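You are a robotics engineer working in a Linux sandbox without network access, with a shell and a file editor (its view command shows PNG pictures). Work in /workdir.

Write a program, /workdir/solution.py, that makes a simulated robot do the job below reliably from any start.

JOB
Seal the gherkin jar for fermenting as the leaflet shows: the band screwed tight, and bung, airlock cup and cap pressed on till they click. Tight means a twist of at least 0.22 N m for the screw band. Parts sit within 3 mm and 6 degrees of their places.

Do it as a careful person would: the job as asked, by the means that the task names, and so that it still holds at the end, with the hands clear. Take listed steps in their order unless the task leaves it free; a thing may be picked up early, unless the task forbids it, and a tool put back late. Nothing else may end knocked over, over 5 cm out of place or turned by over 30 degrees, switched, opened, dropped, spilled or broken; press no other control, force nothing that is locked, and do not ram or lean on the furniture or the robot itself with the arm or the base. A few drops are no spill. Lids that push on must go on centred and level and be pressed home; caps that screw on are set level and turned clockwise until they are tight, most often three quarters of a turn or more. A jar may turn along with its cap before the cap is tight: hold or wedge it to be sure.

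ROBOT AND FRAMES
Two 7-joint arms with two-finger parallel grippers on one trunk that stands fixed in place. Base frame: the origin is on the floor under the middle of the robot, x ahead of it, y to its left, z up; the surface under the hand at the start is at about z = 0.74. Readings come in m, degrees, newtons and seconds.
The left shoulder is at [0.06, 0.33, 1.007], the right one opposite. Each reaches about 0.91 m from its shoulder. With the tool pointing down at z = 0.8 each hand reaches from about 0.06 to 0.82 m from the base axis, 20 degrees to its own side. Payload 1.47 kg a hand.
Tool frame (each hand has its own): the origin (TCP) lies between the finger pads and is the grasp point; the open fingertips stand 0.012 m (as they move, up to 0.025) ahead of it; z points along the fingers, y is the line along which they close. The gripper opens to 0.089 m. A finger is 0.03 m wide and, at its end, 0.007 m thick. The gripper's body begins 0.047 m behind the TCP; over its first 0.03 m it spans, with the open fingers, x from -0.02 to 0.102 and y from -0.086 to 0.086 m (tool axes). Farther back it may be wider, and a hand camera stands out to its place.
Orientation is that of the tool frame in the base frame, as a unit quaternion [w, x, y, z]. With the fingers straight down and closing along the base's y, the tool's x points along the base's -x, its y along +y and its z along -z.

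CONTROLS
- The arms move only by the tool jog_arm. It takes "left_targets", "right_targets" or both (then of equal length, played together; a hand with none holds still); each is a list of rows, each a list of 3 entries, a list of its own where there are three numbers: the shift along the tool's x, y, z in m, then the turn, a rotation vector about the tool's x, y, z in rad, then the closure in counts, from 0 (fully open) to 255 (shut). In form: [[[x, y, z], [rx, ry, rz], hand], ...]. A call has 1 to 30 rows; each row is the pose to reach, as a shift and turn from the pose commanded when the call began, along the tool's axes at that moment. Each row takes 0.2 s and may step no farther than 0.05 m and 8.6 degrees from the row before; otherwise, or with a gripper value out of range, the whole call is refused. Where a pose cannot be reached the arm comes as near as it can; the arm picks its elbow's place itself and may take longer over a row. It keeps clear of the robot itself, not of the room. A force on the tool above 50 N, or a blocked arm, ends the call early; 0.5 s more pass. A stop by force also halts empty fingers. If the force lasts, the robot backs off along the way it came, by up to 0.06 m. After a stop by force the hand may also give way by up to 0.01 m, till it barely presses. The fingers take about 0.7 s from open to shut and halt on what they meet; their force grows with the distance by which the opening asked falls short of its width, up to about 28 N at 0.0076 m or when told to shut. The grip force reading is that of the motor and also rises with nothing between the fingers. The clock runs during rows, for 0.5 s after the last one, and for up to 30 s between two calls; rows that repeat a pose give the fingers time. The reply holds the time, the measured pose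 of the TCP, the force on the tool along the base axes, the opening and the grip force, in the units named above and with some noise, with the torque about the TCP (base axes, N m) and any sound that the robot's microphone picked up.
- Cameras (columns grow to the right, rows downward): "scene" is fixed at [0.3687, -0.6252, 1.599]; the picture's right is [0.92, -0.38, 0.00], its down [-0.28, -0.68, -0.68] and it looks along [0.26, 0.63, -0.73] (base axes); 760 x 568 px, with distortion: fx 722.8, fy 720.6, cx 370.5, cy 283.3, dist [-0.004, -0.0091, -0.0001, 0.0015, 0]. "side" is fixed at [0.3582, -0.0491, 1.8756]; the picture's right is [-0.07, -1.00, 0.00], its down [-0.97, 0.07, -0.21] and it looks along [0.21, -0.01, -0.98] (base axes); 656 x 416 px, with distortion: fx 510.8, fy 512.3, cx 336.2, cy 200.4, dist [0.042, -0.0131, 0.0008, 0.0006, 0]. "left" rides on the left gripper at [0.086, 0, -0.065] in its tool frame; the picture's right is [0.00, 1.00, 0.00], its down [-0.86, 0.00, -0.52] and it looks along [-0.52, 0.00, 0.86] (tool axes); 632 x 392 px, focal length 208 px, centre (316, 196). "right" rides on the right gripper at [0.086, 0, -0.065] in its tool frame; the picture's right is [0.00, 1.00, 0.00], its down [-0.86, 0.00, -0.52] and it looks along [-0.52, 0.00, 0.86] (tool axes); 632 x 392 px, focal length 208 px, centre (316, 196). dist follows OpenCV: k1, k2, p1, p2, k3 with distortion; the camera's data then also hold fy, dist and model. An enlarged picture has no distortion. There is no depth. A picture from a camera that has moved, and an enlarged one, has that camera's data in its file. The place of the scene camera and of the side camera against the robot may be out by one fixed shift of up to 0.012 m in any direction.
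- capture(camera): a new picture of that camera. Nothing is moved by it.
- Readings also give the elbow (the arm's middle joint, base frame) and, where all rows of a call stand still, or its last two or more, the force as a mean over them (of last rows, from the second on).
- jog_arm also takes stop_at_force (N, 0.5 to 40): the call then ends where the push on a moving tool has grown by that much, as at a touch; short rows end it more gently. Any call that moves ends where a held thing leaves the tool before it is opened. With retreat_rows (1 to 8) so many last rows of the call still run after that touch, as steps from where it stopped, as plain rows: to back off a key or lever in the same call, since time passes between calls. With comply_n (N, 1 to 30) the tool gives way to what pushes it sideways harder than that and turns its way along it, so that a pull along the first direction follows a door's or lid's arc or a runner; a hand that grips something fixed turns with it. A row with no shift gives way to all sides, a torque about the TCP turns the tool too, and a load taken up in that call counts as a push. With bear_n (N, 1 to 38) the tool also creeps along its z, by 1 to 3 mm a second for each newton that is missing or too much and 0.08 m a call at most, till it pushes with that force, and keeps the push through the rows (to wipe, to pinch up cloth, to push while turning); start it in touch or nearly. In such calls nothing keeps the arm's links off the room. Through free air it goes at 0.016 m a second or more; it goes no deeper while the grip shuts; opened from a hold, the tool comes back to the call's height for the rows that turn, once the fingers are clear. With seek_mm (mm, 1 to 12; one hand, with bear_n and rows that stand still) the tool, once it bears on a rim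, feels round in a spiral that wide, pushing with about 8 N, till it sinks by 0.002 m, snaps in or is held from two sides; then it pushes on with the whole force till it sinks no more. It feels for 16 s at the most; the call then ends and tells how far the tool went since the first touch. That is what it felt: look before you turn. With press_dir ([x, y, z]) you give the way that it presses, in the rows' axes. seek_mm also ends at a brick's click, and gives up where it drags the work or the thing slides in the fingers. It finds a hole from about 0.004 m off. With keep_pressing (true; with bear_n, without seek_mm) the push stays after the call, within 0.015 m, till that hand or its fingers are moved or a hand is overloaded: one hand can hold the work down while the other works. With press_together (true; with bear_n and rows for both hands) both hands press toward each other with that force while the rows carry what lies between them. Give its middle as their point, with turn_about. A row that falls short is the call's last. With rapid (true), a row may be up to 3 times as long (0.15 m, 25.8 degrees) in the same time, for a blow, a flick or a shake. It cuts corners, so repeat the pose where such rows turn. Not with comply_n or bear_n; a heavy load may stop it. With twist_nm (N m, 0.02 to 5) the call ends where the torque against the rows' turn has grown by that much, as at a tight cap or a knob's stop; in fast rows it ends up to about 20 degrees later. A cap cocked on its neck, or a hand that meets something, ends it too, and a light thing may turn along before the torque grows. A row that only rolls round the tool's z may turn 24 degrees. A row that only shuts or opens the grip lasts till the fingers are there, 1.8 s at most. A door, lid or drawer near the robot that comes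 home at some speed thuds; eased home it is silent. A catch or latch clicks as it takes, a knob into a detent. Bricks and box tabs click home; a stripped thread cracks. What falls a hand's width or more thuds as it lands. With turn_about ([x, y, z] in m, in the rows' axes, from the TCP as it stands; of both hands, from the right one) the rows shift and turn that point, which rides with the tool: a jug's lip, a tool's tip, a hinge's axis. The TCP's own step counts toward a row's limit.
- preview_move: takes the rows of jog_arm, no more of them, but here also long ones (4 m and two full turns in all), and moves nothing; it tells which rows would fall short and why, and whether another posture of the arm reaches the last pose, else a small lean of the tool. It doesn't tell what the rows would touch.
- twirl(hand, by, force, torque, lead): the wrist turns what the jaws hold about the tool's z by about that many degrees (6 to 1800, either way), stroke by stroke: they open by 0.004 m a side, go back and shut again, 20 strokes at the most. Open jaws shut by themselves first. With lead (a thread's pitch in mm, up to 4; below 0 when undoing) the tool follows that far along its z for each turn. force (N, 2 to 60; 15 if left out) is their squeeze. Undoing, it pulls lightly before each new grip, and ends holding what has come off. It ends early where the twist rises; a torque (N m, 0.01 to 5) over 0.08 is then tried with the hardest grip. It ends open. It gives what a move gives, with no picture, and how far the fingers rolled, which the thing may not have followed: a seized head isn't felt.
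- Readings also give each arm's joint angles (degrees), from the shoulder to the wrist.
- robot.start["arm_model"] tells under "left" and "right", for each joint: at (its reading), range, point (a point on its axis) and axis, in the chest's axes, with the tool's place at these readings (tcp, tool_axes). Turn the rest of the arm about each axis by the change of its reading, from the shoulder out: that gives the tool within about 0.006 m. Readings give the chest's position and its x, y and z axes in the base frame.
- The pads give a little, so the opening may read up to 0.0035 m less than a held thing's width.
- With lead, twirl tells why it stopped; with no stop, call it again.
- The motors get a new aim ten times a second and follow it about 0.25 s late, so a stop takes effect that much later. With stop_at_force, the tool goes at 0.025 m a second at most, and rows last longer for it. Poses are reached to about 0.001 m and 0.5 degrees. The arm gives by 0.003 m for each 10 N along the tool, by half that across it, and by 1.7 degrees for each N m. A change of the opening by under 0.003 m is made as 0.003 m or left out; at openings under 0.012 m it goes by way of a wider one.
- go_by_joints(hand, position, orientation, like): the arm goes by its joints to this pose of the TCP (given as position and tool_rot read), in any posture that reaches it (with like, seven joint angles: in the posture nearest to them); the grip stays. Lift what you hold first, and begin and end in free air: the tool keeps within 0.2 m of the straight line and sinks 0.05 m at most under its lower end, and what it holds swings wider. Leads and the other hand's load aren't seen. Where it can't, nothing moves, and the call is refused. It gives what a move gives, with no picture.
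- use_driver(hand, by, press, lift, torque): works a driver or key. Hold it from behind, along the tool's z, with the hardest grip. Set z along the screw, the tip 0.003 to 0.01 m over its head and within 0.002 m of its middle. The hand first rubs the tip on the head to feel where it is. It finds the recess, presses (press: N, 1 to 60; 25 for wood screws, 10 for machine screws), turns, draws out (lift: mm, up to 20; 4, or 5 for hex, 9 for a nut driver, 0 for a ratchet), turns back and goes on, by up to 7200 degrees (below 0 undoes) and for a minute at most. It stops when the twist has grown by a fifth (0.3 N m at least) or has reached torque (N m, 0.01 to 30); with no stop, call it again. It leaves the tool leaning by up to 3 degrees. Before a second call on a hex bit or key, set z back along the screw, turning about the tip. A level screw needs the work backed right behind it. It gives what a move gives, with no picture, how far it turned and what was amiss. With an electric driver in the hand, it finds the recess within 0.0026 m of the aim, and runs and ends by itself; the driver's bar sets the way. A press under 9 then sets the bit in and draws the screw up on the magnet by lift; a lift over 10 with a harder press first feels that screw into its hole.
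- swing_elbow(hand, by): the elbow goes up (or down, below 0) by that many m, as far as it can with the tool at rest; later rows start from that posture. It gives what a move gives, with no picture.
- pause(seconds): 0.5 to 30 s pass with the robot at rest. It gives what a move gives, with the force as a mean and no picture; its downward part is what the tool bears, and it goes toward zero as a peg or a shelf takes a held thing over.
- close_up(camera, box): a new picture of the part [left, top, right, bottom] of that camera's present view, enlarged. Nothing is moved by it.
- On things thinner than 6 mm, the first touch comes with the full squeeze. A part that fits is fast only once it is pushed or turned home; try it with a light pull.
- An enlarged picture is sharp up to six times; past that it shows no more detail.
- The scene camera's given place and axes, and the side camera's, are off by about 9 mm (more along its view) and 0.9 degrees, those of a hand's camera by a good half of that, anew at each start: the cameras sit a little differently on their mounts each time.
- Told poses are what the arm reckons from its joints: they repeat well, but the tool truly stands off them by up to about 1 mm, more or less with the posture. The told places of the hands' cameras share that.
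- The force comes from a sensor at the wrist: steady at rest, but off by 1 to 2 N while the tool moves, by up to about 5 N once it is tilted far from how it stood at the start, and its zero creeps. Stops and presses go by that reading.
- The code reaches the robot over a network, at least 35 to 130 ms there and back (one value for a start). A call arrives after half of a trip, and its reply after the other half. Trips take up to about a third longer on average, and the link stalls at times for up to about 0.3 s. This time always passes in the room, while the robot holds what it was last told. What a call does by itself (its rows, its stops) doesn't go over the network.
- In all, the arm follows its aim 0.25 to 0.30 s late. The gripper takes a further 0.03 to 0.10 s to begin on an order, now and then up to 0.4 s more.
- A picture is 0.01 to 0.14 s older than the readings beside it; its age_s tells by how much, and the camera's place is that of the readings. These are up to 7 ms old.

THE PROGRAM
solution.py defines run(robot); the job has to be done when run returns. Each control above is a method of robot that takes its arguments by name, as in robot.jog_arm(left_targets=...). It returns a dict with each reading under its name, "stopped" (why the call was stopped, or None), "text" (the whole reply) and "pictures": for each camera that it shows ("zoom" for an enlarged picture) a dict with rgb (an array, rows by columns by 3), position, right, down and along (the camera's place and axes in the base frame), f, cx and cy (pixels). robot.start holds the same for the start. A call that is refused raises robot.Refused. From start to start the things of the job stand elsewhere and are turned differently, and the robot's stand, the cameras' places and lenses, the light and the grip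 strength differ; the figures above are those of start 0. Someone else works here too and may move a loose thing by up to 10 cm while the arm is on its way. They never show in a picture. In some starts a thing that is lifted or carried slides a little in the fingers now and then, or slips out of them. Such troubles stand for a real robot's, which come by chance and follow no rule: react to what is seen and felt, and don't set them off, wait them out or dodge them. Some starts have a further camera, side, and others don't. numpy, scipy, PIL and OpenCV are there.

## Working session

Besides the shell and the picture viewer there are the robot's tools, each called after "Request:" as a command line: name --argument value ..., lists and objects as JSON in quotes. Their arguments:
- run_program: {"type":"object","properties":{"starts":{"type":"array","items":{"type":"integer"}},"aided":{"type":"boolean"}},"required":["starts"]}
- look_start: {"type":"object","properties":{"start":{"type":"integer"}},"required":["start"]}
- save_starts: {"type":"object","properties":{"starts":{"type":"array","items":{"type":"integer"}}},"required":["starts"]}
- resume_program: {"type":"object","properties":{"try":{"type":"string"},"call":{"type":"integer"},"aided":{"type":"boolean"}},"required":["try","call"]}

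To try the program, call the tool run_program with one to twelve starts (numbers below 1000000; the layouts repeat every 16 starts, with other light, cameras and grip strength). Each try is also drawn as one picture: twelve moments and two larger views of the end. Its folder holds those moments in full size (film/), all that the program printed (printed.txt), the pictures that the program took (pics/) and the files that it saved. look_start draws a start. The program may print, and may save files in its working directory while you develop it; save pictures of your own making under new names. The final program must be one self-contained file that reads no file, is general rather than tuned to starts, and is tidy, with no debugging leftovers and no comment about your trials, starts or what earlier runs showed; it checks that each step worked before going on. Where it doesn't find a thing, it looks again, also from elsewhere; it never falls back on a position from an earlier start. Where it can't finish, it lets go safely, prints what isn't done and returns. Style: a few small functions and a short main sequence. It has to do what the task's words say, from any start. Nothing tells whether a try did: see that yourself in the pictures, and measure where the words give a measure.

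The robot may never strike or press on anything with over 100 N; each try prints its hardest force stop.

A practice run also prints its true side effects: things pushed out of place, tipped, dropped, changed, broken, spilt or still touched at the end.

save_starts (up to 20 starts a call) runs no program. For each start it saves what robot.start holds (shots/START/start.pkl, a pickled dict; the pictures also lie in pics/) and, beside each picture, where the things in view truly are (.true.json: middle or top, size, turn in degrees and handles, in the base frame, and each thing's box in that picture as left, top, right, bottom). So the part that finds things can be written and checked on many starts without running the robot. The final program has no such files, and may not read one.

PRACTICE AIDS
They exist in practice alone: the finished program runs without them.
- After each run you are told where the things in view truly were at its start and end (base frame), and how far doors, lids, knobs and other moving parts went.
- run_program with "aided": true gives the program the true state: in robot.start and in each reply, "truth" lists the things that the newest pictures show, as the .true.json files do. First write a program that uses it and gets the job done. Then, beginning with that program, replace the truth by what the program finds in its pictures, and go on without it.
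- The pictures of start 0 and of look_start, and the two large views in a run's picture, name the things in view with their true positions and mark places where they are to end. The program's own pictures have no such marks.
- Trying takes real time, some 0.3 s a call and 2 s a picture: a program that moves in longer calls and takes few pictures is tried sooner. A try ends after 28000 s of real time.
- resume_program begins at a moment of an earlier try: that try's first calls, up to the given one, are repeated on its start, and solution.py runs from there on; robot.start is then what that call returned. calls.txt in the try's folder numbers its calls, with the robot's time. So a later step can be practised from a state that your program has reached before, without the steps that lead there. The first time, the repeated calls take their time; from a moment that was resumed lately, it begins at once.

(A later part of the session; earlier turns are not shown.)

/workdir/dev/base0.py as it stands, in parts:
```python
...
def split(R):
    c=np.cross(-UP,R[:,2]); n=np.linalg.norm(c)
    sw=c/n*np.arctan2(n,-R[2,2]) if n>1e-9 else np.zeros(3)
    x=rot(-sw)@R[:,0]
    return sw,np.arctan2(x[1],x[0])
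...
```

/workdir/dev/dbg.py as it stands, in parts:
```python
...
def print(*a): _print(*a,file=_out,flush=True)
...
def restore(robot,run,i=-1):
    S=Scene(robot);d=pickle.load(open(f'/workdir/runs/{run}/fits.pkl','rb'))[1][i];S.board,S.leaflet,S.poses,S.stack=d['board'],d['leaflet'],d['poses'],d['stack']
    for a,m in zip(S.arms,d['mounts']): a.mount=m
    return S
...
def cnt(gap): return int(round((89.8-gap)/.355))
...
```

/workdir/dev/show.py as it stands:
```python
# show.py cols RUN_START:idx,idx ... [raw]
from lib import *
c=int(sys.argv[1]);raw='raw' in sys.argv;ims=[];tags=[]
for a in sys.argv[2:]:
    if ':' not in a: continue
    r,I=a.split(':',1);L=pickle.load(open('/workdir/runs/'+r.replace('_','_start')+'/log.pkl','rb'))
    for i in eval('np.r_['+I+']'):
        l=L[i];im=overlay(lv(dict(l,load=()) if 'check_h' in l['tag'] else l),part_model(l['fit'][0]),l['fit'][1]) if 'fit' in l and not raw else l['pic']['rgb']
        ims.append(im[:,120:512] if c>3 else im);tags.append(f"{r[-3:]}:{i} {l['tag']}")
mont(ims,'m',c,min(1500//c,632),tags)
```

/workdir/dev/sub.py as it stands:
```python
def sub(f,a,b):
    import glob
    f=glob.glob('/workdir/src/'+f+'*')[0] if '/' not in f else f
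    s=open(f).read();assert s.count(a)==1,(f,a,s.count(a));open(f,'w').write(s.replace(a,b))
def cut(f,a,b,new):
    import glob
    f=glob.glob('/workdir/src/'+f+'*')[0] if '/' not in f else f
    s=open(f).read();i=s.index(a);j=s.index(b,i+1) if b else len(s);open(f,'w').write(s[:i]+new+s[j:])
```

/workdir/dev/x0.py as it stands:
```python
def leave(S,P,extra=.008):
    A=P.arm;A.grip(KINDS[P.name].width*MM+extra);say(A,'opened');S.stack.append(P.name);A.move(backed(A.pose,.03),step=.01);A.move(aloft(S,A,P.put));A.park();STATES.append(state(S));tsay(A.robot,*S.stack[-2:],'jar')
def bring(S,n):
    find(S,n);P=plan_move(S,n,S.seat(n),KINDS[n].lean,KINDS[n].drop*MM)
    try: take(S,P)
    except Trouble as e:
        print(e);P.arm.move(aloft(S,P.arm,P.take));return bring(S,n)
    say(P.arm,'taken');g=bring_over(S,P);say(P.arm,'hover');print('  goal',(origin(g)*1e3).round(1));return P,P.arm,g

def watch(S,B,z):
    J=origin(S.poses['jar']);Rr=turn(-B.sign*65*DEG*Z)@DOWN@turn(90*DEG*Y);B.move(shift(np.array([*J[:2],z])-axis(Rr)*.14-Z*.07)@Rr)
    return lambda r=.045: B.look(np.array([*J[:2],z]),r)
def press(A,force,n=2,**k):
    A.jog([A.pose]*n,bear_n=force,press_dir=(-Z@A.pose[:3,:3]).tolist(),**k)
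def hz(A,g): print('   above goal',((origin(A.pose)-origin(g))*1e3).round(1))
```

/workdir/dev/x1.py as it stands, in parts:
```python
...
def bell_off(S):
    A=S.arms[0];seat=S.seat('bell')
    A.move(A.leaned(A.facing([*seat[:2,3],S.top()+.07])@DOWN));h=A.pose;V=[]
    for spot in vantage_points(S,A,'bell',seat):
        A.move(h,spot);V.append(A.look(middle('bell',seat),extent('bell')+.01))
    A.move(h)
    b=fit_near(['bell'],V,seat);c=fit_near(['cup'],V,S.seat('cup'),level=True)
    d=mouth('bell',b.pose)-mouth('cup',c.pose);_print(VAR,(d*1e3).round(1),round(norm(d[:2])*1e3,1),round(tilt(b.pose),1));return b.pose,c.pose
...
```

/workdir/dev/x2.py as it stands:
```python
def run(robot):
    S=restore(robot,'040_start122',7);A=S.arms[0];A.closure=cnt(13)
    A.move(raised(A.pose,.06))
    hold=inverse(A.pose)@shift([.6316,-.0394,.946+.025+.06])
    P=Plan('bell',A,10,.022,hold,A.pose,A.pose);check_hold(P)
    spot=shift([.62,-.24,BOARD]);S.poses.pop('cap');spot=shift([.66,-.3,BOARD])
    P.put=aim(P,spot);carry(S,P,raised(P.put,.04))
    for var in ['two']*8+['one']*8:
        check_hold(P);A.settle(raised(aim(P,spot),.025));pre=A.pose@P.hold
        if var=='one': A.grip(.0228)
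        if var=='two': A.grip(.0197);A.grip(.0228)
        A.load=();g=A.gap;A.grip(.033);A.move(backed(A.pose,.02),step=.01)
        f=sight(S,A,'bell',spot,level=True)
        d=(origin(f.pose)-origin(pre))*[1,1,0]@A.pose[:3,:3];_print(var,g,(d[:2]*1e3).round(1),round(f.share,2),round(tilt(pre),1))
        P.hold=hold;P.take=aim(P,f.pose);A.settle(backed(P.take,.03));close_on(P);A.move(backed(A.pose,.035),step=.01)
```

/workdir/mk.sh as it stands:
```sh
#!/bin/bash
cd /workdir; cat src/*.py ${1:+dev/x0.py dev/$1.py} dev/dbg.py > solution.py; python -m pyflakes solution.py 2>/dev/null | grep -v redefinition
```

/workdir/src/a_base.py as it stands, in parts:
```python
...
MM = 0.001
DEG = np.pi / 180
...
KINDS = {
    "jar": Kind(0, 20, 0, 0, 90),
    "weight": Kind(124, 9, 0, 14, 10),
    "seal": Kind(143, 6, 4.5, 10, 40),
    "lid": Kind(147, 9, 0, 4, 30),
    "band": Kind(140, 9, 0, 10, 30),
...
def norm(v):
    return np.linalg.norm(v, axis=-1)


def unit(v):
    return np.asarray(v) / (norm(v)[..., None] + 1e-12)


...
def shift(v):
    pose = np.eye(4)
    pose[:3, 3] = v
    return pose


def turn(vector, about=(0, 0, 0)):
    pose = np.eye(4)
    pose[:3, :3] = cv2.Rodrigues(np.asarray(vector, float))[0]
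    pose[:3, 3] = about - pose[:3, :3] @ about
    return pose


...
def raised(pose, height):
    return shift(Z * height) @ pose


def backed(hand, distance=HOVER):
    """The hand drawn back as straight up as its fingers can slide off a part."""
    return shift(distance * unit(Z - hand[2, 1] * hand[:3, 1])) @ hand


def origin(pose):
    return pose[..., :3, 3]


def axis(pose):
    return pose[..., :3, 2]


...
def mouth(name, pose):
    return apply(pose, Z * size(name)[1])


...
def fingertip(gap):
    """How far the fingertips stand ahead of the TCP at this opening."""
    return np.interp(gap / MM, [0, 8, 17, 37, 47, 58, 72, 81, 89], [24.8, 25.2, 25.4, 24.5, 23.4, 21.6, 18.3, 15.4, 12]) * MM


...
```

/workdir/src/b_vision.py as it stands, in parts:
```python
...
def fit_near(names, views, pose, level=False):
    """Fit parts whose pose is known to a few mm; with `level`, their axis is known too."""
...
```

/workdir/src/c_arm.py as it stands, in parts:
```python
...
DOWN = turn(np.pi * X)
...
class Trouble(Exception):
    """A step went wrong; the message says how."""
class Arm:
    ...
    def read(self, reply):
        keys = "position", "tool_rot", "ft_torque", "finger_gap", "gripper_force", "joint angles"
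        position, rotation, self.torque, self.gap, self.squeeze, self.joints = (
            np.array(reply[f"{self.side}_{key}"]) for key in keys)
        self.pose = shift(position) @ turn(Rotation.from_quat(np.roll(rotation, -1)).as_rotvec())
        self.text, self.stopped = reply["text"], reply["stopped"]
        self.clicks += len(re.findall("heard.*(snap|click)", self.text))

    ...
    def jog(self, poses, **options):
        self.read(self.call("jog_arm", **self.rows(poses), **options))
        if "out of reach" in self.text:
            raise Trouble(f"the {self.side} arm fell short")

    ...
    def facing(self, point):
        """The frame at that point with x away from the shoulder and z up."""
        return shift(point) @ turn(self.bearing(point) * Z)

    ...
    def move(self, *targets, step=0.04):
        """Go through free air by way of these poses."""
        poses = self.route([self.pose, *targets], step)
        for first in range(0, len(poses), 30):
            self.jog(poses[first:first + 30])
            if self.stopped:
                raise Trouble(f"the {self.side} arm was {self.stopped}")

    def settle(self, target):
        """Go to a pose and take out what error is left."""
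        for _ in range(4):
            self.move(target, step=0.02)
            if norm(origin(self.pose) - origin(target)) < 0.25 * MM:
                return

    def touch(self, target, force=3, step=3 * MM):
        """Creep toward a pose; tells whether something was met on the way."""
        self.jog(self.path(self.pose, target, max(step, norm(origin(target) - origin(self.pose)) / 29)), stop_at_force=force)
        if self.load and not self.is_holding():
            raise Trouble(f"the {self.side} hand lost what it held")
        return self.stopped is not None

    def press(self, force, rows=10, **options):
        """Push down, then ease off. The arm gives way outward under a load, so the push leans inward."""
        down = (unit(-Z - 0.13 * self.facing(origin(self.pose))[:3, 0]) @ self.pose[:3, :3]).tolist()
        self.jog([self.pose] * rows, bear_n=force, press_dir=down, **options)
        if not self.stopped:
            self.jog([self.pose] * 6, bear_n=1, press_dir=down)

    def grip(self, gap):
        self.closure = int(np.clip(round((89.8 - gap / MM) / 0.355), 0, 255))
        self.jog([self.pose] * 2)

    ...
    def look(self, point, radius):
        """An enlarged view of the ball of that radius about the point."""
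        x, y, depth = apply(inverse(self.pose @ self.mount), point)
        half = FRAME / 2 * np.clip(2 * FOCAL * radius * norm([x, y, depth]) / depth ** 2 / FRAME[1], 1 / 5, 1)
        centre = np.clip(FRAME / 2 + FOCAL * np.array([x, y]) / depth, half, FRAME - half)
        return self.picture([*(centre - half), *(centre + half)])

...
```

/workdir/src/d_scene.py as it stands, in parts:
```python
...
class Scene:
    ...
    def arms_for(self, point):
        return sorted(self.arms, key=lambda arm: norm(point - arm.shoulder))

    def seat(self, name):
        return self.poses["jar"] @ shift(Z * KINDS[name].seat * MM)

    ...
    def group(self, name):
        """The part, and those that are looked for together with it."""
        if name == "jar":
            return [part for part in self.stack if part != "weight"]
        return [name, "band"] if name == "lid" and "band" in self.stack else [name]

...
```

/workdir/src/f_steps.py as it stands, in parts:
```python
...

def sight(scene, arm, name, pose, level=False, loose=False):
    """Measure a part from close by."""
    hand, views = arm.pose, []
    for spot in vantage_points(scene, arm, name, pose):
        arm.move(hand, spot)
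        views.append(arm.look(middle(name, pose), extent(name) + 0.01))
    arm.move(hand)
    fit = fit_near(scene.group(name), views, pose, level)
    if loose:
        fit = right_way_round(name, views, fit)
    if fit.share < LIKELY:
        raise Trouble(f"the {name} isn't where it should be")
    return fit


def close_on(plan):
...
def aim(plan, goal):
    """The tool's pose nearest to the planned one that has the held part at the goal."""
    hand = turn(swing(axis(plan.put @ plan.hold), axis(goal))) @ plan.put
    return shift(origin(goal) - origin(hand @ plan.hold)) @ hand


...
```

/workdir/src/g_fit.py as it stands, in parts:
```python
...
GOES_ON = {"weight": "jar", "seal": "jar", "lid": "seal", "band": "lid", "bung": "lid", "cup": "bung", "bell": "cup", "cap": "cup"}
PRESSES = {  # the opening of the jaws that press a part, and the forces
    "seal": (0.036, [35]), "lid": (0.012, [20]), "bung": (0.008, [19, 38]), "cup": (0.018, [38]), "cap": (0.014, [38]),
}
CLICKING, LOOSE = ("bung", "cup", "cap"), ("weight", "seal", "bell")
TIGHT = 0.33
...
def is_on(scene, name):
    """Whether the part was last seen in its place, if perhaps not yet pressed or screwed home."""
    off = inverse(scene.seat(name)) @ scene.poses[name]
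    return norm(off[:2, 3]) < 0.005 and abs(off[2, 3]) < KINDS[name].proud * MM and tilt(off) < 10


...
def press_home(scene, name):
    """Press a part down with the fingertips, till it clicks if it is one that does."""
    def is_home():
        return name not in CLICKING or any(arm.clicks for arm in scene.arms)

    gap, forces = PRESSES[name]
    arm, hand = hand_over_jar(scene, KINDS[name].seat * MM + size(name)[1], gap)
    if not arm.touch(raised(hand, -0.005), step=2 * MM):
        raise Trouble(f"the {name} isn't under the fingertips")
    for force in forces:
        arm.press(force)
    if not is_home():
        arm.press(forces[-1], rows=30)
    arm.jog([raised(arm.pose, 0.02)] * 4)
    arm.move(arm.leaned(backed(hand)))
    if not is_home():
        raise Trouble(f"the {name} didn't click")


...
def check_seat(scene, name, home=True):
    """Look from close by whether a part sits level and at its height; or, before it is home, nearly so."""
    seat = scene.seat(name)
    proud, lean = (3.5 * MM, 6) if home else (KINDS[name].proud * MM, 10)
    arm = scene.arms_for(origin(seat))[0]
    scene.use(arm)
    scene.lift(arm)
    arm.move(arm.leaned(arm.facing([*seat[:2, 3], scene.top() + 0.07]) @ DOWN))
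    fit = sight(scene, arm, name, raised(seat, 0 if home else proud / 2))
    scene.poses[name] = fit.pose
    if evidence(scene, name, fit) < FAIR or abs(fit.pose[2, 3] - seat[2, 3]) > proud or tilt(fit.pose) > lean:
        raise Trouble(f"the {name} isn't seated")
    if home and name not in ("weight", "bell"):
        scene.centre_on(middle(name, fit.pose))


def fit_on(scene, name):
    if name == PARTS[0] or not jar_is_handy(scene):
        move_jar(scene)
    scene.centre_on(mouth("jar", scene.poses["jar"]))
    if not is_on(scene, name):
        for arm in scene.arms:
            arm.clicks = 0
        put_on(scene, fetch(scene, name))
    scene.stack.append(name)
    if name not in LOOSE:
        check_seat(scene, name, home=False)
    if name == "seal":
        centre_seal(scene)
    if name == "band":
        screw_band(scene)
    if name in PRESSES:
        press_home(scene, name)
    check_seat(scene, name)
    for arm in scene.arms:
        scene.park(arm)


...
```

```bash
cd /workdir; tail -5 runs/047_start122/out.txt | cut -c1-150; grep -v "^ *File\|^    " runs/047_start122/out.txt | tail -14 | cut -c1-170; tail -22 runs/047_start122/calls.txt | tr '\n' ';'; python - <<'EOF'
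s=open('dev/x2.py').read()
s=s.replace("['two']*8+['one']*8","[(19.5,23),(22.8,),(23.5,),(21,24.2)]*4").replace("raised(aim(P,spot),.025)","raised(aim(P,spot),.014)")
s=s.replace("""        if var=='one': A.grip(.0228)
        if var=='two': A.grip(.0197);A.grip(.0228)
""","""        G=[]
        for v in var: A.grip(v*MM);G.append((round(A.gap/MM,1),float(A.squeeze)))
        _print(*[x for g in G for x in g],end=' ')
""")
open('dev/x2.py','w').write(s)
EOF
./mk.sh x2
```

```text
    f=sight(S,A,'bell',spot,level=True)
  File "solution.py", line 1086, in sight
    raise Trouble(f"the {name} isn't where it should be")
<run_path>.Trouble: the bell isn't where it should be

  #4 check_hold bell [-5.9  0.  29.3] d [-0.7 -0.6 -0. ] tilt 170.2 da 0.1 sh 0.96 0.1s
  #5 sight bell [ 660.2 -299.7  778. ] d [0.2 0.3 1. ] tilt 0.0 da 0.0 sh 0.97 0.1s
1083 grip r [ 659.5 -298.9  807.7] F [-0.5 -0.2  0.8] T [ 0.   -0.04  0.  ] gap 0.0215 27.7 ['stops so far: 1, the hardest at 50 N']
  #7 check_hold bell [-5.5 -0.  30.6] d [-0.4 -0.7  1.3] tilt 170.2 da 0.2 sh 0.96 0.1s
  #8 sight bell [ 660.5 -299.6  777.6] d [0.5 0.4 0.6] tilt 0.0 da 0.0 sh 0.98 0.2s
1104 grip r [ 659.4 -298.4  807.6] F [-0.1 -0.3  1.1] T [0.01 0.03 0.  ] gap 0.0213 27.8 ['stops so far: 1, the hardest at 50 N']
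  #10 check_hold bell [-6.4  0.1 30. ] d [-1.2 -0.6  0.6] tilt 170.2 da 0.5 sh 0.96 0.1s
  #11 sight bell [ 659.8 -301.   777.7] d [-0.2 -1.   0.7] tilt 0.0 da 0.0 sh 0.98 0.2s
1125 grip r [ 659.1 -300.   808.1] F [ 0.2 -0.1  3.2] T [0.   0.02 0.01] gap 0.0213 27.6 ['stops so far: 1, the hardest at 50 N']
  #13 check_hold bell [-5.4 -0.1 30.9] d [-0.2 -0.8  1.5] tilt 170.3 da 0.4 sh 0.94 0.1s
  #14 sight bell [ 661.9 -303.2  783. ] d [ 1.9 -3.2  6. ] tilt 0.0 da 0.0 sh 0.29 0.2s
Traceback (most recent call last):
<run_path>.Trouble: the bell isn't where it should be

801 1117.5 s jog_arm;802 1118.5 s jog_arm;803 1119.3 s jog_arm;804 1120.1 s jog_arm;805 1120.9 s jog_arm;806 1123.5 s jog_arm;807 1125.4 s jog_arm;808 1126.7 s jog_arm;809 1126.8 s close_up;810 1127.7 s jog_arm;811 1128.5 s jog_arm;812 1129.2 s jog_arm;813 1130.7 s jog_arm;814 1131.7 s jog_arm;815 1132.9 s jog_arm;816 1133.8 s jog_arm;817 1134.0 s preview_move;818 1135.3 s jog_arm;819 1135.4 s close_up;820 1136.9 s jog_arm;821 1137.0 s close_up;822 1137.8 s jog_arm;
```

Request:
resume_program --try "040_start122" --call 715

```text
start 122: the program ran to its end; ended at 1369 s after 341 calls; force stops 0; side effects: pickle bell is still touched; picture: runs/048_start122/film.png
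truly, at the start (base frame, m): gherkin jar middle [0.689, -0.211, 0.829], turned -178.0 degrees; pickle weight middle [0.668, 0.129, 0.765], turned -122.0 degrees; rubber jar seal middle [0.564, 0.038, 0.754], turned -20.0 degrees; holed jar lid middle [0.754, 0.171, 0.764], turned 125.0 degrees; airlock bell middle [0.78, -0.317, 0.777], turned 47.0 degrees; screw band middle [0.791, 0.277, 0.759], turned -57.0 degrees; rubber bung middle [0.598, -0.116, 0.764], turned 178.0 degrees; airlock cup middle [0.859, 0.081, 0.759], turned 101.0 degrees; airlock cap middle [0.594, -0.25, 0.761], turned 151.0 degrees
truly, at the end (base frame, m): gherkin jar middle [0.632, -0.039, 0.829], turned -158.0 degrees; holed jar lid middle [0.632, -0.039, 0.911], turned 105.0 degrees; airlock bell middle [0.66, -0.299, 0.812], turned 75.0 degrees; screw band middle [0.632, -0.039, 0.903], turned 37.0 degrees; rubber bung middle [0.632, -0.039, 0.921], turned -104.0 degrees; airlock cup middle [0.632, -0.039, 0.956], turned 43.0 degrees; airlock cap middle [0.594, -0.25, 0.761], turned 151.0 degrees; pickling board middle [0.705, -0.035, 0.755], turned -90.0 degrees; fermenting jar leaflet middle [0.968, -0.291, 0.873], turned -86.0 degrees
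21.5 16.0 23.5 0.1 (19.5, 23) 0.0235 [ 0.4 -1.2] 0.97 0.1
22.5 0.1 (22.8,) 0.0225 [0.9 0.7] 0.99 0.1
23.5 0.1 (23.5,) 0.0235 [-0.2 -0.7] 0.98 0.3
21.5 0.0 24.5 0.0 (21, 24.2) 0.0245 [-0.3 -0.4] 0.97 0.1
21.3 16.4 23.5 0.1 (19.5, 23) 0.0235 [-0.8 -1.8] 0.97 0.1
22.5 0.1 (22.8,) 0.0225 [1.1 0.4] 0.99 0.2
23.5 0.1 (23.5,) 0.0235 [ 0.6 -0.3] 0.97 0.2
21.5 0.2 24.5 0.1 (21, 24.2) 0.0245 [-0.  -0.2] 0.97 0.2
21.3 15.9 23.5 0.2 (19.5, 23) 0.0235 [0.9 0.5] 0.98 0.1
22.5 0.0 (22.8,) 0.0225 [-4.2  0.7] 0.96 0.4
23.5 0.0 (23.5,) 0.0235 [0.2 1.4] 0.98 0.5
21.5 0.0 24.5 0.1 (21, 24.2) 0.0245 [-0.3  0.3] 0.99 0.2
21.3 16.8 23.5 0.0 (19.5, 23) 0.0235 [0.2 0.4] 0.99 0.2
22.5 0.1 (22.8,) 0.0225 [ 0.5 -0.1] 0.98 0.1
23.5 0.0 (23.5,) 0.0235 [ 0.5 -0.8] 0.98 0.2
21.5 0.1 24.5 0.1 (21, 24.2) 0.0245 [1.2 0.5] 0.98 0.2
```

```bash
cd /workdir; python - <<'EOF'
s=open('dev/x1.py').read()
s=s[:s.index('def run')]+'''
def nudge(S,b,goal,force,spin=0):
    A=S.arms[0];top=mouth('bell',b);d=(goal-top)*[1,1,0]
    at=top-(0 if spin else .003)*unit(d)
    hand=A.facing(at)@turn(-spin/2*DEG*Z)@DOWN@turn(40*DEG*Y)@shift([.0155,0,-fingertip(0)])
    A.move(raised(hand,.04));A.grip(0.001);A.settle(raised(hand,.01));hit=A.touch(raised(hand,-.003),force=force,step=.5*MM)
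    _print(hit,((origin(A.pose)-origin(hand))*1e3).round(1),A.reply['right_wrist_force'],end=' ')
    h=A.pose
    A.jog([shift(d*k/12)@turn(spin*k/12*DEG*Z,at)@h for k in range(1,13)]+[shift(d)@turn(spin*DEG*Z,at)@h]*2);_print(A.reply['right_wrist_force'],A.stopped)
    A.move(raised(A.pose,.03),step=.004);A.grip(.06)
def run(robot):
    S=restore(robot,'040_start122',7);A=S.arms[0];A.closure=cnt(13)
    A.jog([shift([-.001,.0015,.001])@A.pose]*2);A.grip(.021);A.grip(.0242)
    A.grip(.03);A.move(backed(A.pose),step=.01);S.stack.append('bell');b,c=bell_off(S)
    for f,spin in ((1.5,0),(3,0),(2,50),(2,50)):
        g=mouth('cup',c);o=(mouth('bell',b)-g)*[1,1,0]
        if norm(o)<.001: g=g+[.002,-.002,0]
        nudge(S,b,g,f,spin);b,c=bell_off(S)
'''
open('dev/x1.py','w').write(s)
EOF
./mk.sh x1
```

```text
(no output)
```

Request:
resume_program --try "040_start122" --call 715

```text
start 122: the program ran to its end; ended at 1148 s after 82 calls; force stops 0; side effects: none; picture: runs/049_start122/film.png
truly, at the start (base frame, m): gherkin jar middle [0.689, -0.211, 0.829], turned -178.0 degrees; pickle weight middle [0.668, 0.129, 0.765], turned -122.0 degrees; rubber jar seal middle [0.564, 0.038, 0.754], turned -20.0 degrees; holed jar lid middle [0.754, 0.171, 0.764], turned 125.0 degrees; airlock bell middle [0.78, -0.317, 0.777], turned 47.0 degrees; screw band middle [0.791, 0.277, 0.759], turned -57.0 degrees; rubber bung middle [0.598, -0.116, 0.764], turned 178.0 degrees; airlock cup middle [0.859, 0.081, 0.759], turned 101.0 degrees; airlock cap middle [0.594, -0.25, 0.761], turned 151.0 degrees
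truly, at the end (base frame, m): gherkin jar middle [0.632, -0.039, 0.829], turned -158.0 degrees; holed jar lid middle [0.632, -0.039, 0.911], turned 105.0 degrees; airlock bell middle [0.63, -0.036, 0.969], turned 85.0 degrees; screw band middle [0.632, -0.039, 0.903], turned 37.0 degrees; rubber bung middle [0.632, -0.039, 0.921], turned -104.0 degrees; airlock cup middle [0.632, -0.039, 0.956], turned 43.0 degrees; airlock cap middle [0.594, -0.25, 0.761], turned 151.0 degrees; pickling board middle [0.705, -0.035, 0.755], turned -90.0 degrees
now [-2.1  2.9 -3.9] 3.5 0.3
True [ 0.2 -0.2 -1.7] [-0.1, -0.1, 1.7] [-0.6, 0.8, 1.1] None
now [-2.7  2.6 -4.7] 3.7 0.1
True [-0.  -0.5 -1. ] [0.0, 0.1, 1.0] [-0.1, 0.4, 1.7] None
now [-2.2  2.8 -4.1] 3.6 0.4
True [ 0.5 -0.4 -1.8] [-0.1, -0.1, 0.9] [0.5, 0.1, 0.9] stopped in row 2 (right hand): the held thing left the tool; the commanded pose is now the measured one
now [-2.6  2.4 -4.8] 3.5 0.1
True [-0.1  0.  -0.7] [0.5, 0.2, 1.9] [0.1, 0.4, 1.0] None
now [-2.3  2.7 -4.8] 3.6 0.1
```

```bash
cd /workdir; python - <<'EOF'
s=open('dev/x1.py').read()
s=s.replace("A.grip(0.001)","A.grip(0.002)").replace("force=force,step=.5*MM","force=2,step=.5*MM")
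s=s.replace("    h=A.pose\n    A.jog(","    A.jog([raised(A.pose,-force*.35*MM)]*2);_print(A.reply['right_wrist_force'],end=' ');h=A.pose\n    A.jog(")
s=s.replace("((1.5,0),(3,0),(2,50),(2,50))","((4,0),(4,18),(4,-18),(4,50),(4,-50))")
open('dev/x1.py','w').write(s)
EOF
./mk.sh x1
```

```text
(no output)
```

Request:
resume_program --try "040_start122" --call 715

```text
start 122: the program ran to its end; ended at 1088 s after 38 calls; force stops 0; side effects: none; picture: runs/050_start122/film.png
truly, at the start (base frame, m): gherkin jar middle [0.689, -0.211, 0.829], turned -178.0 degrees; pickle weight middle [0.668, 0.129, 0.765], turned -122.0 degrees; rubber jar seal middle [0.564, 0.038, 0.754], turned -20.0 degrees; holed jar lid middle [0.754, 0.171, 0.764], turned 125.0 degrees; airlock bell middle [0.78, -0.317, 0.777], turned 47.0 degrees; screw band middle [0.791, 0.277, 0.759], turned -57.0 degrees; rubber bung middle [0.598, -0.116, 0.764], turned 178.0 degrees; airlock cup middle [0.859, 0.081, 0.759], turned 101.0 degrees; airlock cap middle [0.594, -0.25, 0.761], turned 151.0 degrees
truly, at the end (base frame, m): gherkin jar middle [0.632, -0.039, 0.829], turned -158.0 degrees; holed jar lid middle [0.632, -0.039, 0.911], turned 105.0 degrees; airlock bell middle [0.63, -0.038, 0.969], turned 83.0 degrees; screw band middle [0.632, -0.039, 0.903], turned 37.0 degrees; rubber bung middle [0.632, -0.039, 0.921], turned -104.0 degrees; airlock cup middle [0.632, -0.039, 0.956], turned 43.0 degrees; airlock cap middle [0.594, -0.25, 0.761], turned 151.0 degrees; pickling board middle [0.705, -0.035, 0.755], turned -90.0 degrees
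now [-2.   3.  -3.8] 3.6 0.4
True [ 0.5 -0.7  0.9] [0.4, -0.6, 1.3] [0.7, -0.7, 1.8] [0.0, 0.3, 0.8] None
now [-2.7  2.6 -4.9] 3.7 0.2
True [-0.2  0.6 -0.5] [0.0, 0.1, 1.7] [1.3, -0.6, 3.0] [-1.1, 0.5, 4.3] None
pped}")
<run_path>.Trouble: the right arm was stopped in row 4 (right hand): the held thing left the tool; the commanded pose is now the measured one
```

```bash
cd /workdir; python - <<'EOF'
s=open('dev/x1.py').read()
s=s[:s.index('def nudge')]+'''
def nudge(S,b,goal,force,spin=0,gain=1):
    A=S.arms[0];top=mouth('bell',b);d=(goal-top)*[1,1,0]*gain
    at=top-d/2/gain
    hand=A.facing(at)@turn(-spin/2*DEG*Z)@DOWN@turn(45*DEG*Y)@shift([.0155,0,-fingertip(0)])
    F=lambda:_print(A.reply['right_wrist_force'],((origin(A.pose)-origin(hand))*1e3).round(1),bool(A.stopped),end=' ')
    A.move(raised(hand,.04));A.grip(0.003);A.settle(raised(hand,.01));hit=A.touch(raised(hand,-.003),force=2,step=.5*MM);F()
    A.jog([raised(A.pose,-force*.35*MM)]*3);F();h=A.pose;A.look(at,.02);S.arms[1].look(at,.02)
    A.jog([shift(d*k/12)@turn(spin*k/12*DEG*Z,at)@h for k in range(1,13)]+[shift(d)@turn(spin*DEG*Z,at)@h]*3);F();A.look(at,.02);S.arms[1].look(at,.02)
    A.jog([raised(A.pose,.002*k) for k in range(1,8)]);A.jog([raised(A.pose,.02)]*2);A.grip(.06)
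def run(robot):
    S=restore(robot,'040_start122',7);A=S.arms[0];A.closure=cnt(13)
    A.jog([shift([-.001,.0015,.001])@A.pose]*2);A.grip(.021);A.grip(.0242)
    A.grip(.03);A.move(backed(A.pose),step=.01);S.stack.append('bell');b,c=bell_off(S)
    B=S.arms[1];B.grip(.09);J=origin(S.poses['jar']);Rr=turn(-60*DEG*Z)@DOWN@turn(100*DEG*Y);B.move(shift(np.array([*J[:2],.995])-axis(Rr)*.2-Z*.0)@Rr)
    for f,spin in ((8,0),(8,50),(8,-50),(8,20)):
        g=mouth('cup',c);o=(mouth('bell',b)-g)*[1,1,0]
        if norm(o)<.001: g=g+[.002,-.002,0]
        nudge(S,b,g,f,spin);b,c=bell_off(S)
'''
open('dev/x1.py','w').write(s)
EOF
./mk.sh x1
```

```text
(no output)
```

Request:
resume_program --try "040_start122" --call 715

```text
start 122: the program ran to its end; ended at 1165 s after 108 calls; force stops 0; side effects: none; picture: runs/051_start122/film.png
truly, at the start (base frame, m): gherkin jar middle [0.689, -0.211, 0.829], turned -178.0 degrees; pickle weight middle [0.668, 0.129, 0.765], turned -122.0 degrees; rubber jar seal middle [0.564, 0.038, 0.754], turned -20.0 degrees; holed jar lid middle [0.754, 0.171, 0.764], turned 125.0 degrees; airlock bell middle [0.78, -0.317, 0.777], turned 47.0 degrees; screw band middle [0.791, 0.277, 0.759], turned -57.0 degrees; rubber bung middle [0.598, -0.116, 0.764], turned 178.0 degrees; airlock cup middle [0.859, 0.081, 0.759], turned 101.0 degrees; airlock cap middle [0.594, -0.25, 0.761], turned 151.0 degrees
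truly, at the end (base frame, m): gherkin jar middle [0.632, -0.039, 0.829], turned -158.0 degrees; holed jar lid middle [0.632, -0.039, 0.911], turned 105.0 degrees; airlock bell middle [0.635, -0.041, 0.969], turned 78.0 degrees; screw band middle [0.632, -0.039, 0.903], turned 37.0 degrees; rubber bung middle [0.632, -0.039, 0.921], turned -104.0 degrees; airlock cup middle [0.632, -0.039, 0.956], turned 43.0 degrees; airlock cap middle [0.594, -0.25, 0.761], turned 151.0 degrees; pickling board middle [0.705, -0.035, 0.755], turned -90.0 degrees
now [-2.   3.  -3.8] 3.6 0.4
[-0.1, 0.5, 1.3] [-0.2 -0.1 -2.2] True [0.1, 0.2, 3.6] [ 0.7  0.  -2.3] False [-0.5, 0.7, 3.6] [ 1.8 -1.7 -2.2] False now [-1.8  1.  -4.8] 2.0 0.2
[-0.3, 0.1, 1.9] [-0.6  0.7 -0.7] True [0.8, 0.2, 4.0] [-0.2  0.2 -1.5] False [0.3, 0.9, 4.3] [ 3.9 -5.6 -1.2] False now [-0.6  0.6 -4.8] 0.9 3.8
[-0.1, 0.4, 1.8] [ 0.1  0.  -0.3] True [0.7, 0.2, 4.5] [ 0.8  0.3 -0.6] False [0.2, 0.9, 5.1] [ 0.3  2.  -0.9] False now [-0.3 -0.8 -4.8] 0.8 0.2
[0.4, 0.6, 1.5] [-0.5  0.6 -0.9] True [-0.5, 0.9, 4.2] [-0.4  0.6 -1.1] False [0.6, -0.2, 4.2] [ 3.7 -3.2 -1.1] False now [ 2.8 -2.2 -4.9] 3.6 0.1
```

```bash
cd /workdir; python dev/show.py 2 051_122:2,3,4,5,10,11 raw
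```

```text
(no output)
```

View /workdir/pics/m.png

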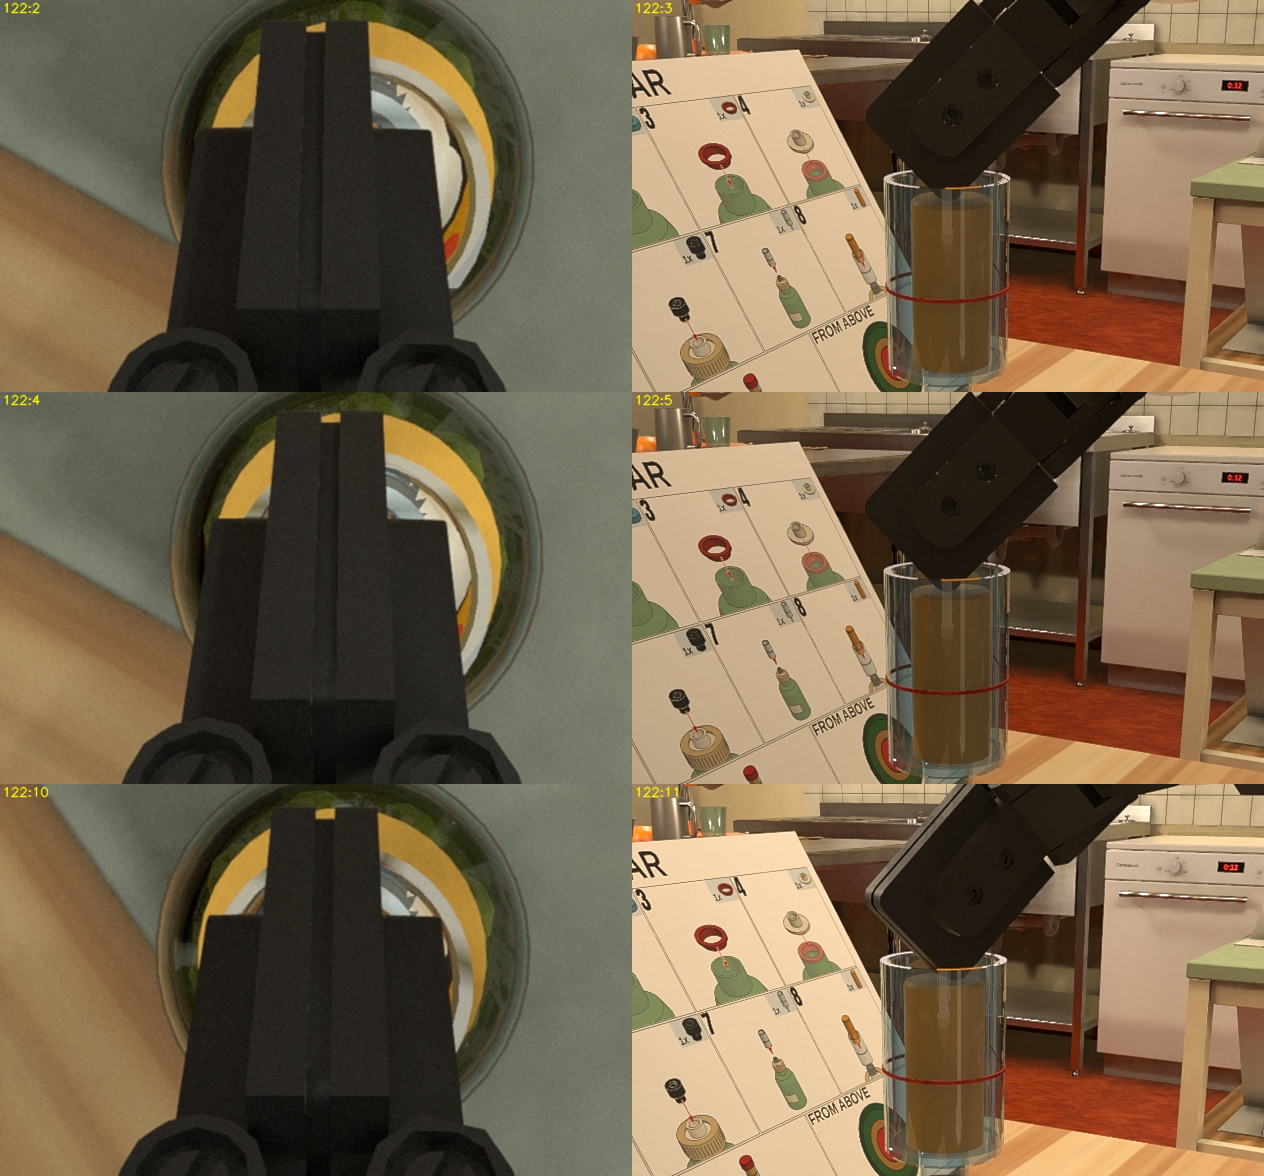

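```bash
cd /workdir/dev; cat > /tmp/ed.py <<'EOF'
from sub import *
sub('f','''def sight(scene, arm, name, pose, level=False, loose=False):
    """Measure a part from close by."""
    hand, views = arm.pose, []
''','''def close_views(scene, arm, name, pose):
    hand, views = arm.pose, []
''')
sub('f','''    arm.move(hand)
    fit = fit_near(scene.group(name), views, pose, level)
''','''    arm.move(hand)
    return views


def sight(scene, arm, name, pose, level=False, loose=False):
    """Measure a part from close by."""
    views = close_views(scene, arm, name, pose)
    fit = fit_near(scene.group(name), views, pose, level)
''')
cut('g','PRESSES = {','CLICKING','''# The opening of the jaws that press a part home, and the force.
PRESSES = {"seal": (0.036, 35), "lid": (0.012, 20), "bung": (0.008, 38), "cup": (0.018, 38), "cap": (0.014, 38)}
''')
sub('g','gap, forces = PRESSES[name]','gap, most = PRESSES[name]')
sub('g','''    for force in forces:
        arm.press(force)
    if not is_home():
        arm.press(forces[-1], rows=30)
''','''    for force in reversed(range(most, 0, -10)):  # The push grows by steps, or the hand would lunge as the part gives.
        arm.press(force)
    if not is_home():
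        arm.press(most, rows=30)
''')
sub('g','abs(off[2, 3]) < KINDS[name].proud * MM','abs(off[2, 3]) < (KINDS[name].proud + 1.5) * MM')
sub('g','(KINDS[name].proud * MM, 10)','((KINDS[name].proud + 1.5) * MM, 10)')
sub('g','''def fit_on(scene, name):''','''def slide_bell(arm, top, way):
    """Reach into the cup with the fingers' corners and drag the bell by its top, with a turn so that it doesn't tip."""
    hover = arm.pose
    hand = arm.facing(top) @ turn(-15 * DEG * Z) @ DOWN @ turn(45 * DEG * Y) @ shift([0.0155, 0, -fingertip(0)])
    arm.grip(0.003)
    arm.move(raised(hand, 0.04), raised(hand, 0.01))
    arm.touch(raised(hand, -0.003), force=2, step=0.5 * MM)
    arm.jog([raised(arm.pose, -0.003)] * 3)
    arm.jog([shift(k * way) @ turn(k * 30 * DEG * Z, top) @ arm.pose for k in np.minimum(np.arange(1, 16) / 12, 1)])
    arm.jog([raised(arm.pose, 0.002 * k) for k in range(1, 8)])
    arm.move(raised(arm.pose, 0.03), hover)
    arm.grip(0.03)


def centre_bell(scene):
    """The bell slides the last bit by itself and may land against the cup's wall."""
    arm = scene.arms_for(origin(scene.seat("bell")))[0]
    for limit in (1.6, 1.6, 2, 2, 2.5):
        views = close_views(scene, arm, "bell", scene.seat("bell"))
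        top, centre = (mouth(name, fit_near([name], views, scene.seat(name), level=True).pose) for name in ("bell", "cup"))
        way = (centre - top) * [1, 1, 0]
        if norm(way) < limit * MM:
            return
        slide_bell(arm, top, unit(way) * min(norm(way), 3 * MM))
    raise Trouble("the bell stays off centre")


def fit_on(scene, name):''')
sub('g','''    check_seat(scene, name)
    for arm''','''    check_seat(scene, name)
    if name == "bell":
        centre_bell(scene)
    for arm''')
EOF
PYTHONPATH=. python /tmp/ed.py; cd ..; ./mk.sh; grep -h "TRUE" runs/04[0]*/out.txt runs/036*/out.txt | python -c "
import sys,re,collections,numpy as np
D=collections.defaultdict(list)
for l in sys.stdin:
    t=eval(l.split('TRUE')[1])
    if len(t)==2:
        d=np.hypot(*(np.array(t[0][1])-t[1][1])[:2])*1e3
        if d<8: D[t[0][0]].append(round(float(d),1))
for k,v in D.items(): print(k,sorted(v))
"
```

```text
weight [0.0, 0.0, 0.0, 0.0, 0.0, 0.0, 0.0, 1.0, 1.0, 1.0, 1.0, 1.0, 1.0, 1.0, 1.0, 1.0, 1.0, 1.0, 1.0, 1.0, 1.4, 1.4, 1.4, 2.0, 2.0, 2.0]
seal [0.0, 0.0, 0.0, 0.0, 0.0, 0.0, 0.0, 0.0, 0.0, 0.0, 0.0, 0.0, 0.0, 0.0, 0.0, 0.0, 0.0, 0.0, 1.0, 1.0, 1.0, 1.0, 1.0, 1.0]
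lid [0.0, 0.0, 0.0, 0.0, 1.0, 1.0, 1.0, 1.0, 1.0, 1.0, 1.0, 1.0, 1.0, 1.0, 1.0, 1.0, 1.0, 1.4, 1.4, 1.4, 1.4, 1.4, 1.4, 1.4]
band [0.0, 0.0, 0.0, 0.0, 0.0, 0.0, 0.0, 0.0, 0.0, 0.0, 0.0, 0.0, 0.0, 0.0, 0.0, 0.0, 0.0, 0.0, 0.0, 0.0, 0.0, 0.0, 0.0, 0.0, 0.0, 0.0, 0.0]
bung [0.0, 0.0, 0.0, 0.0, 1.0, 1.0, 1.0, 1.0, 1.0, 1.0, 1.0, 1.0, 1.0, 1.0, 1.0, 1.0, 1.0, 1.0, 1.4, 1.4, 1.4, 1.4, 1.4, 1.4, 2.0, 3.6]
cup [0.0, 0.0, 0.0, 0.0, 0.0, 0.0, 0.0, 1.0, 1.0, 1.0, 1.0, 1.0, 1.0, 1.0, 1.0, 1.0, 1.0, 1.0, 1.0, 1.4, 1.4, 1.4, 1.4, 1.4, 1.4, 2.0]
bell [0.0, 0.0, 1.0, 1.0, 1.0, 1.0, 1.0, 1.0, 1.0, 1.4, 1.4, 1.4, 1.4, 1.4, 1.4, 2.0, 2.0, 2.2, 2.8, 2.8, 3.0, 3.0]
cap [0.0, 0.0, 0.0, 0.0, 0.0, 0.0, 0.0, 0.0, 1.0, 1.0, 1.0, 1.0, 1.0, 1.0, 1.0, 1.0, 1.0, 1.4, 1.4, 1.4, 1.4, 1.4]
```

```bash
cd /workdir/dev; cat > /tmp/ed.py <<'EOF'
from sub import *
sub('g','''        arm.press(force)
''','''        if "passed its limit" not in arm.text:
            arm.press(force)
''')
EOF
PYTHONPATH=. python /tmp/ed.py; cat >> dbg.py <<'EOF'
_sb=slide_bell
def slide_bell(arm,top,way): print('  SLIDE',(way*1e3).round(1));_sb(arm,top,way)
EOF
cd ..; ./mk.sh
```

```text
(no output)
```

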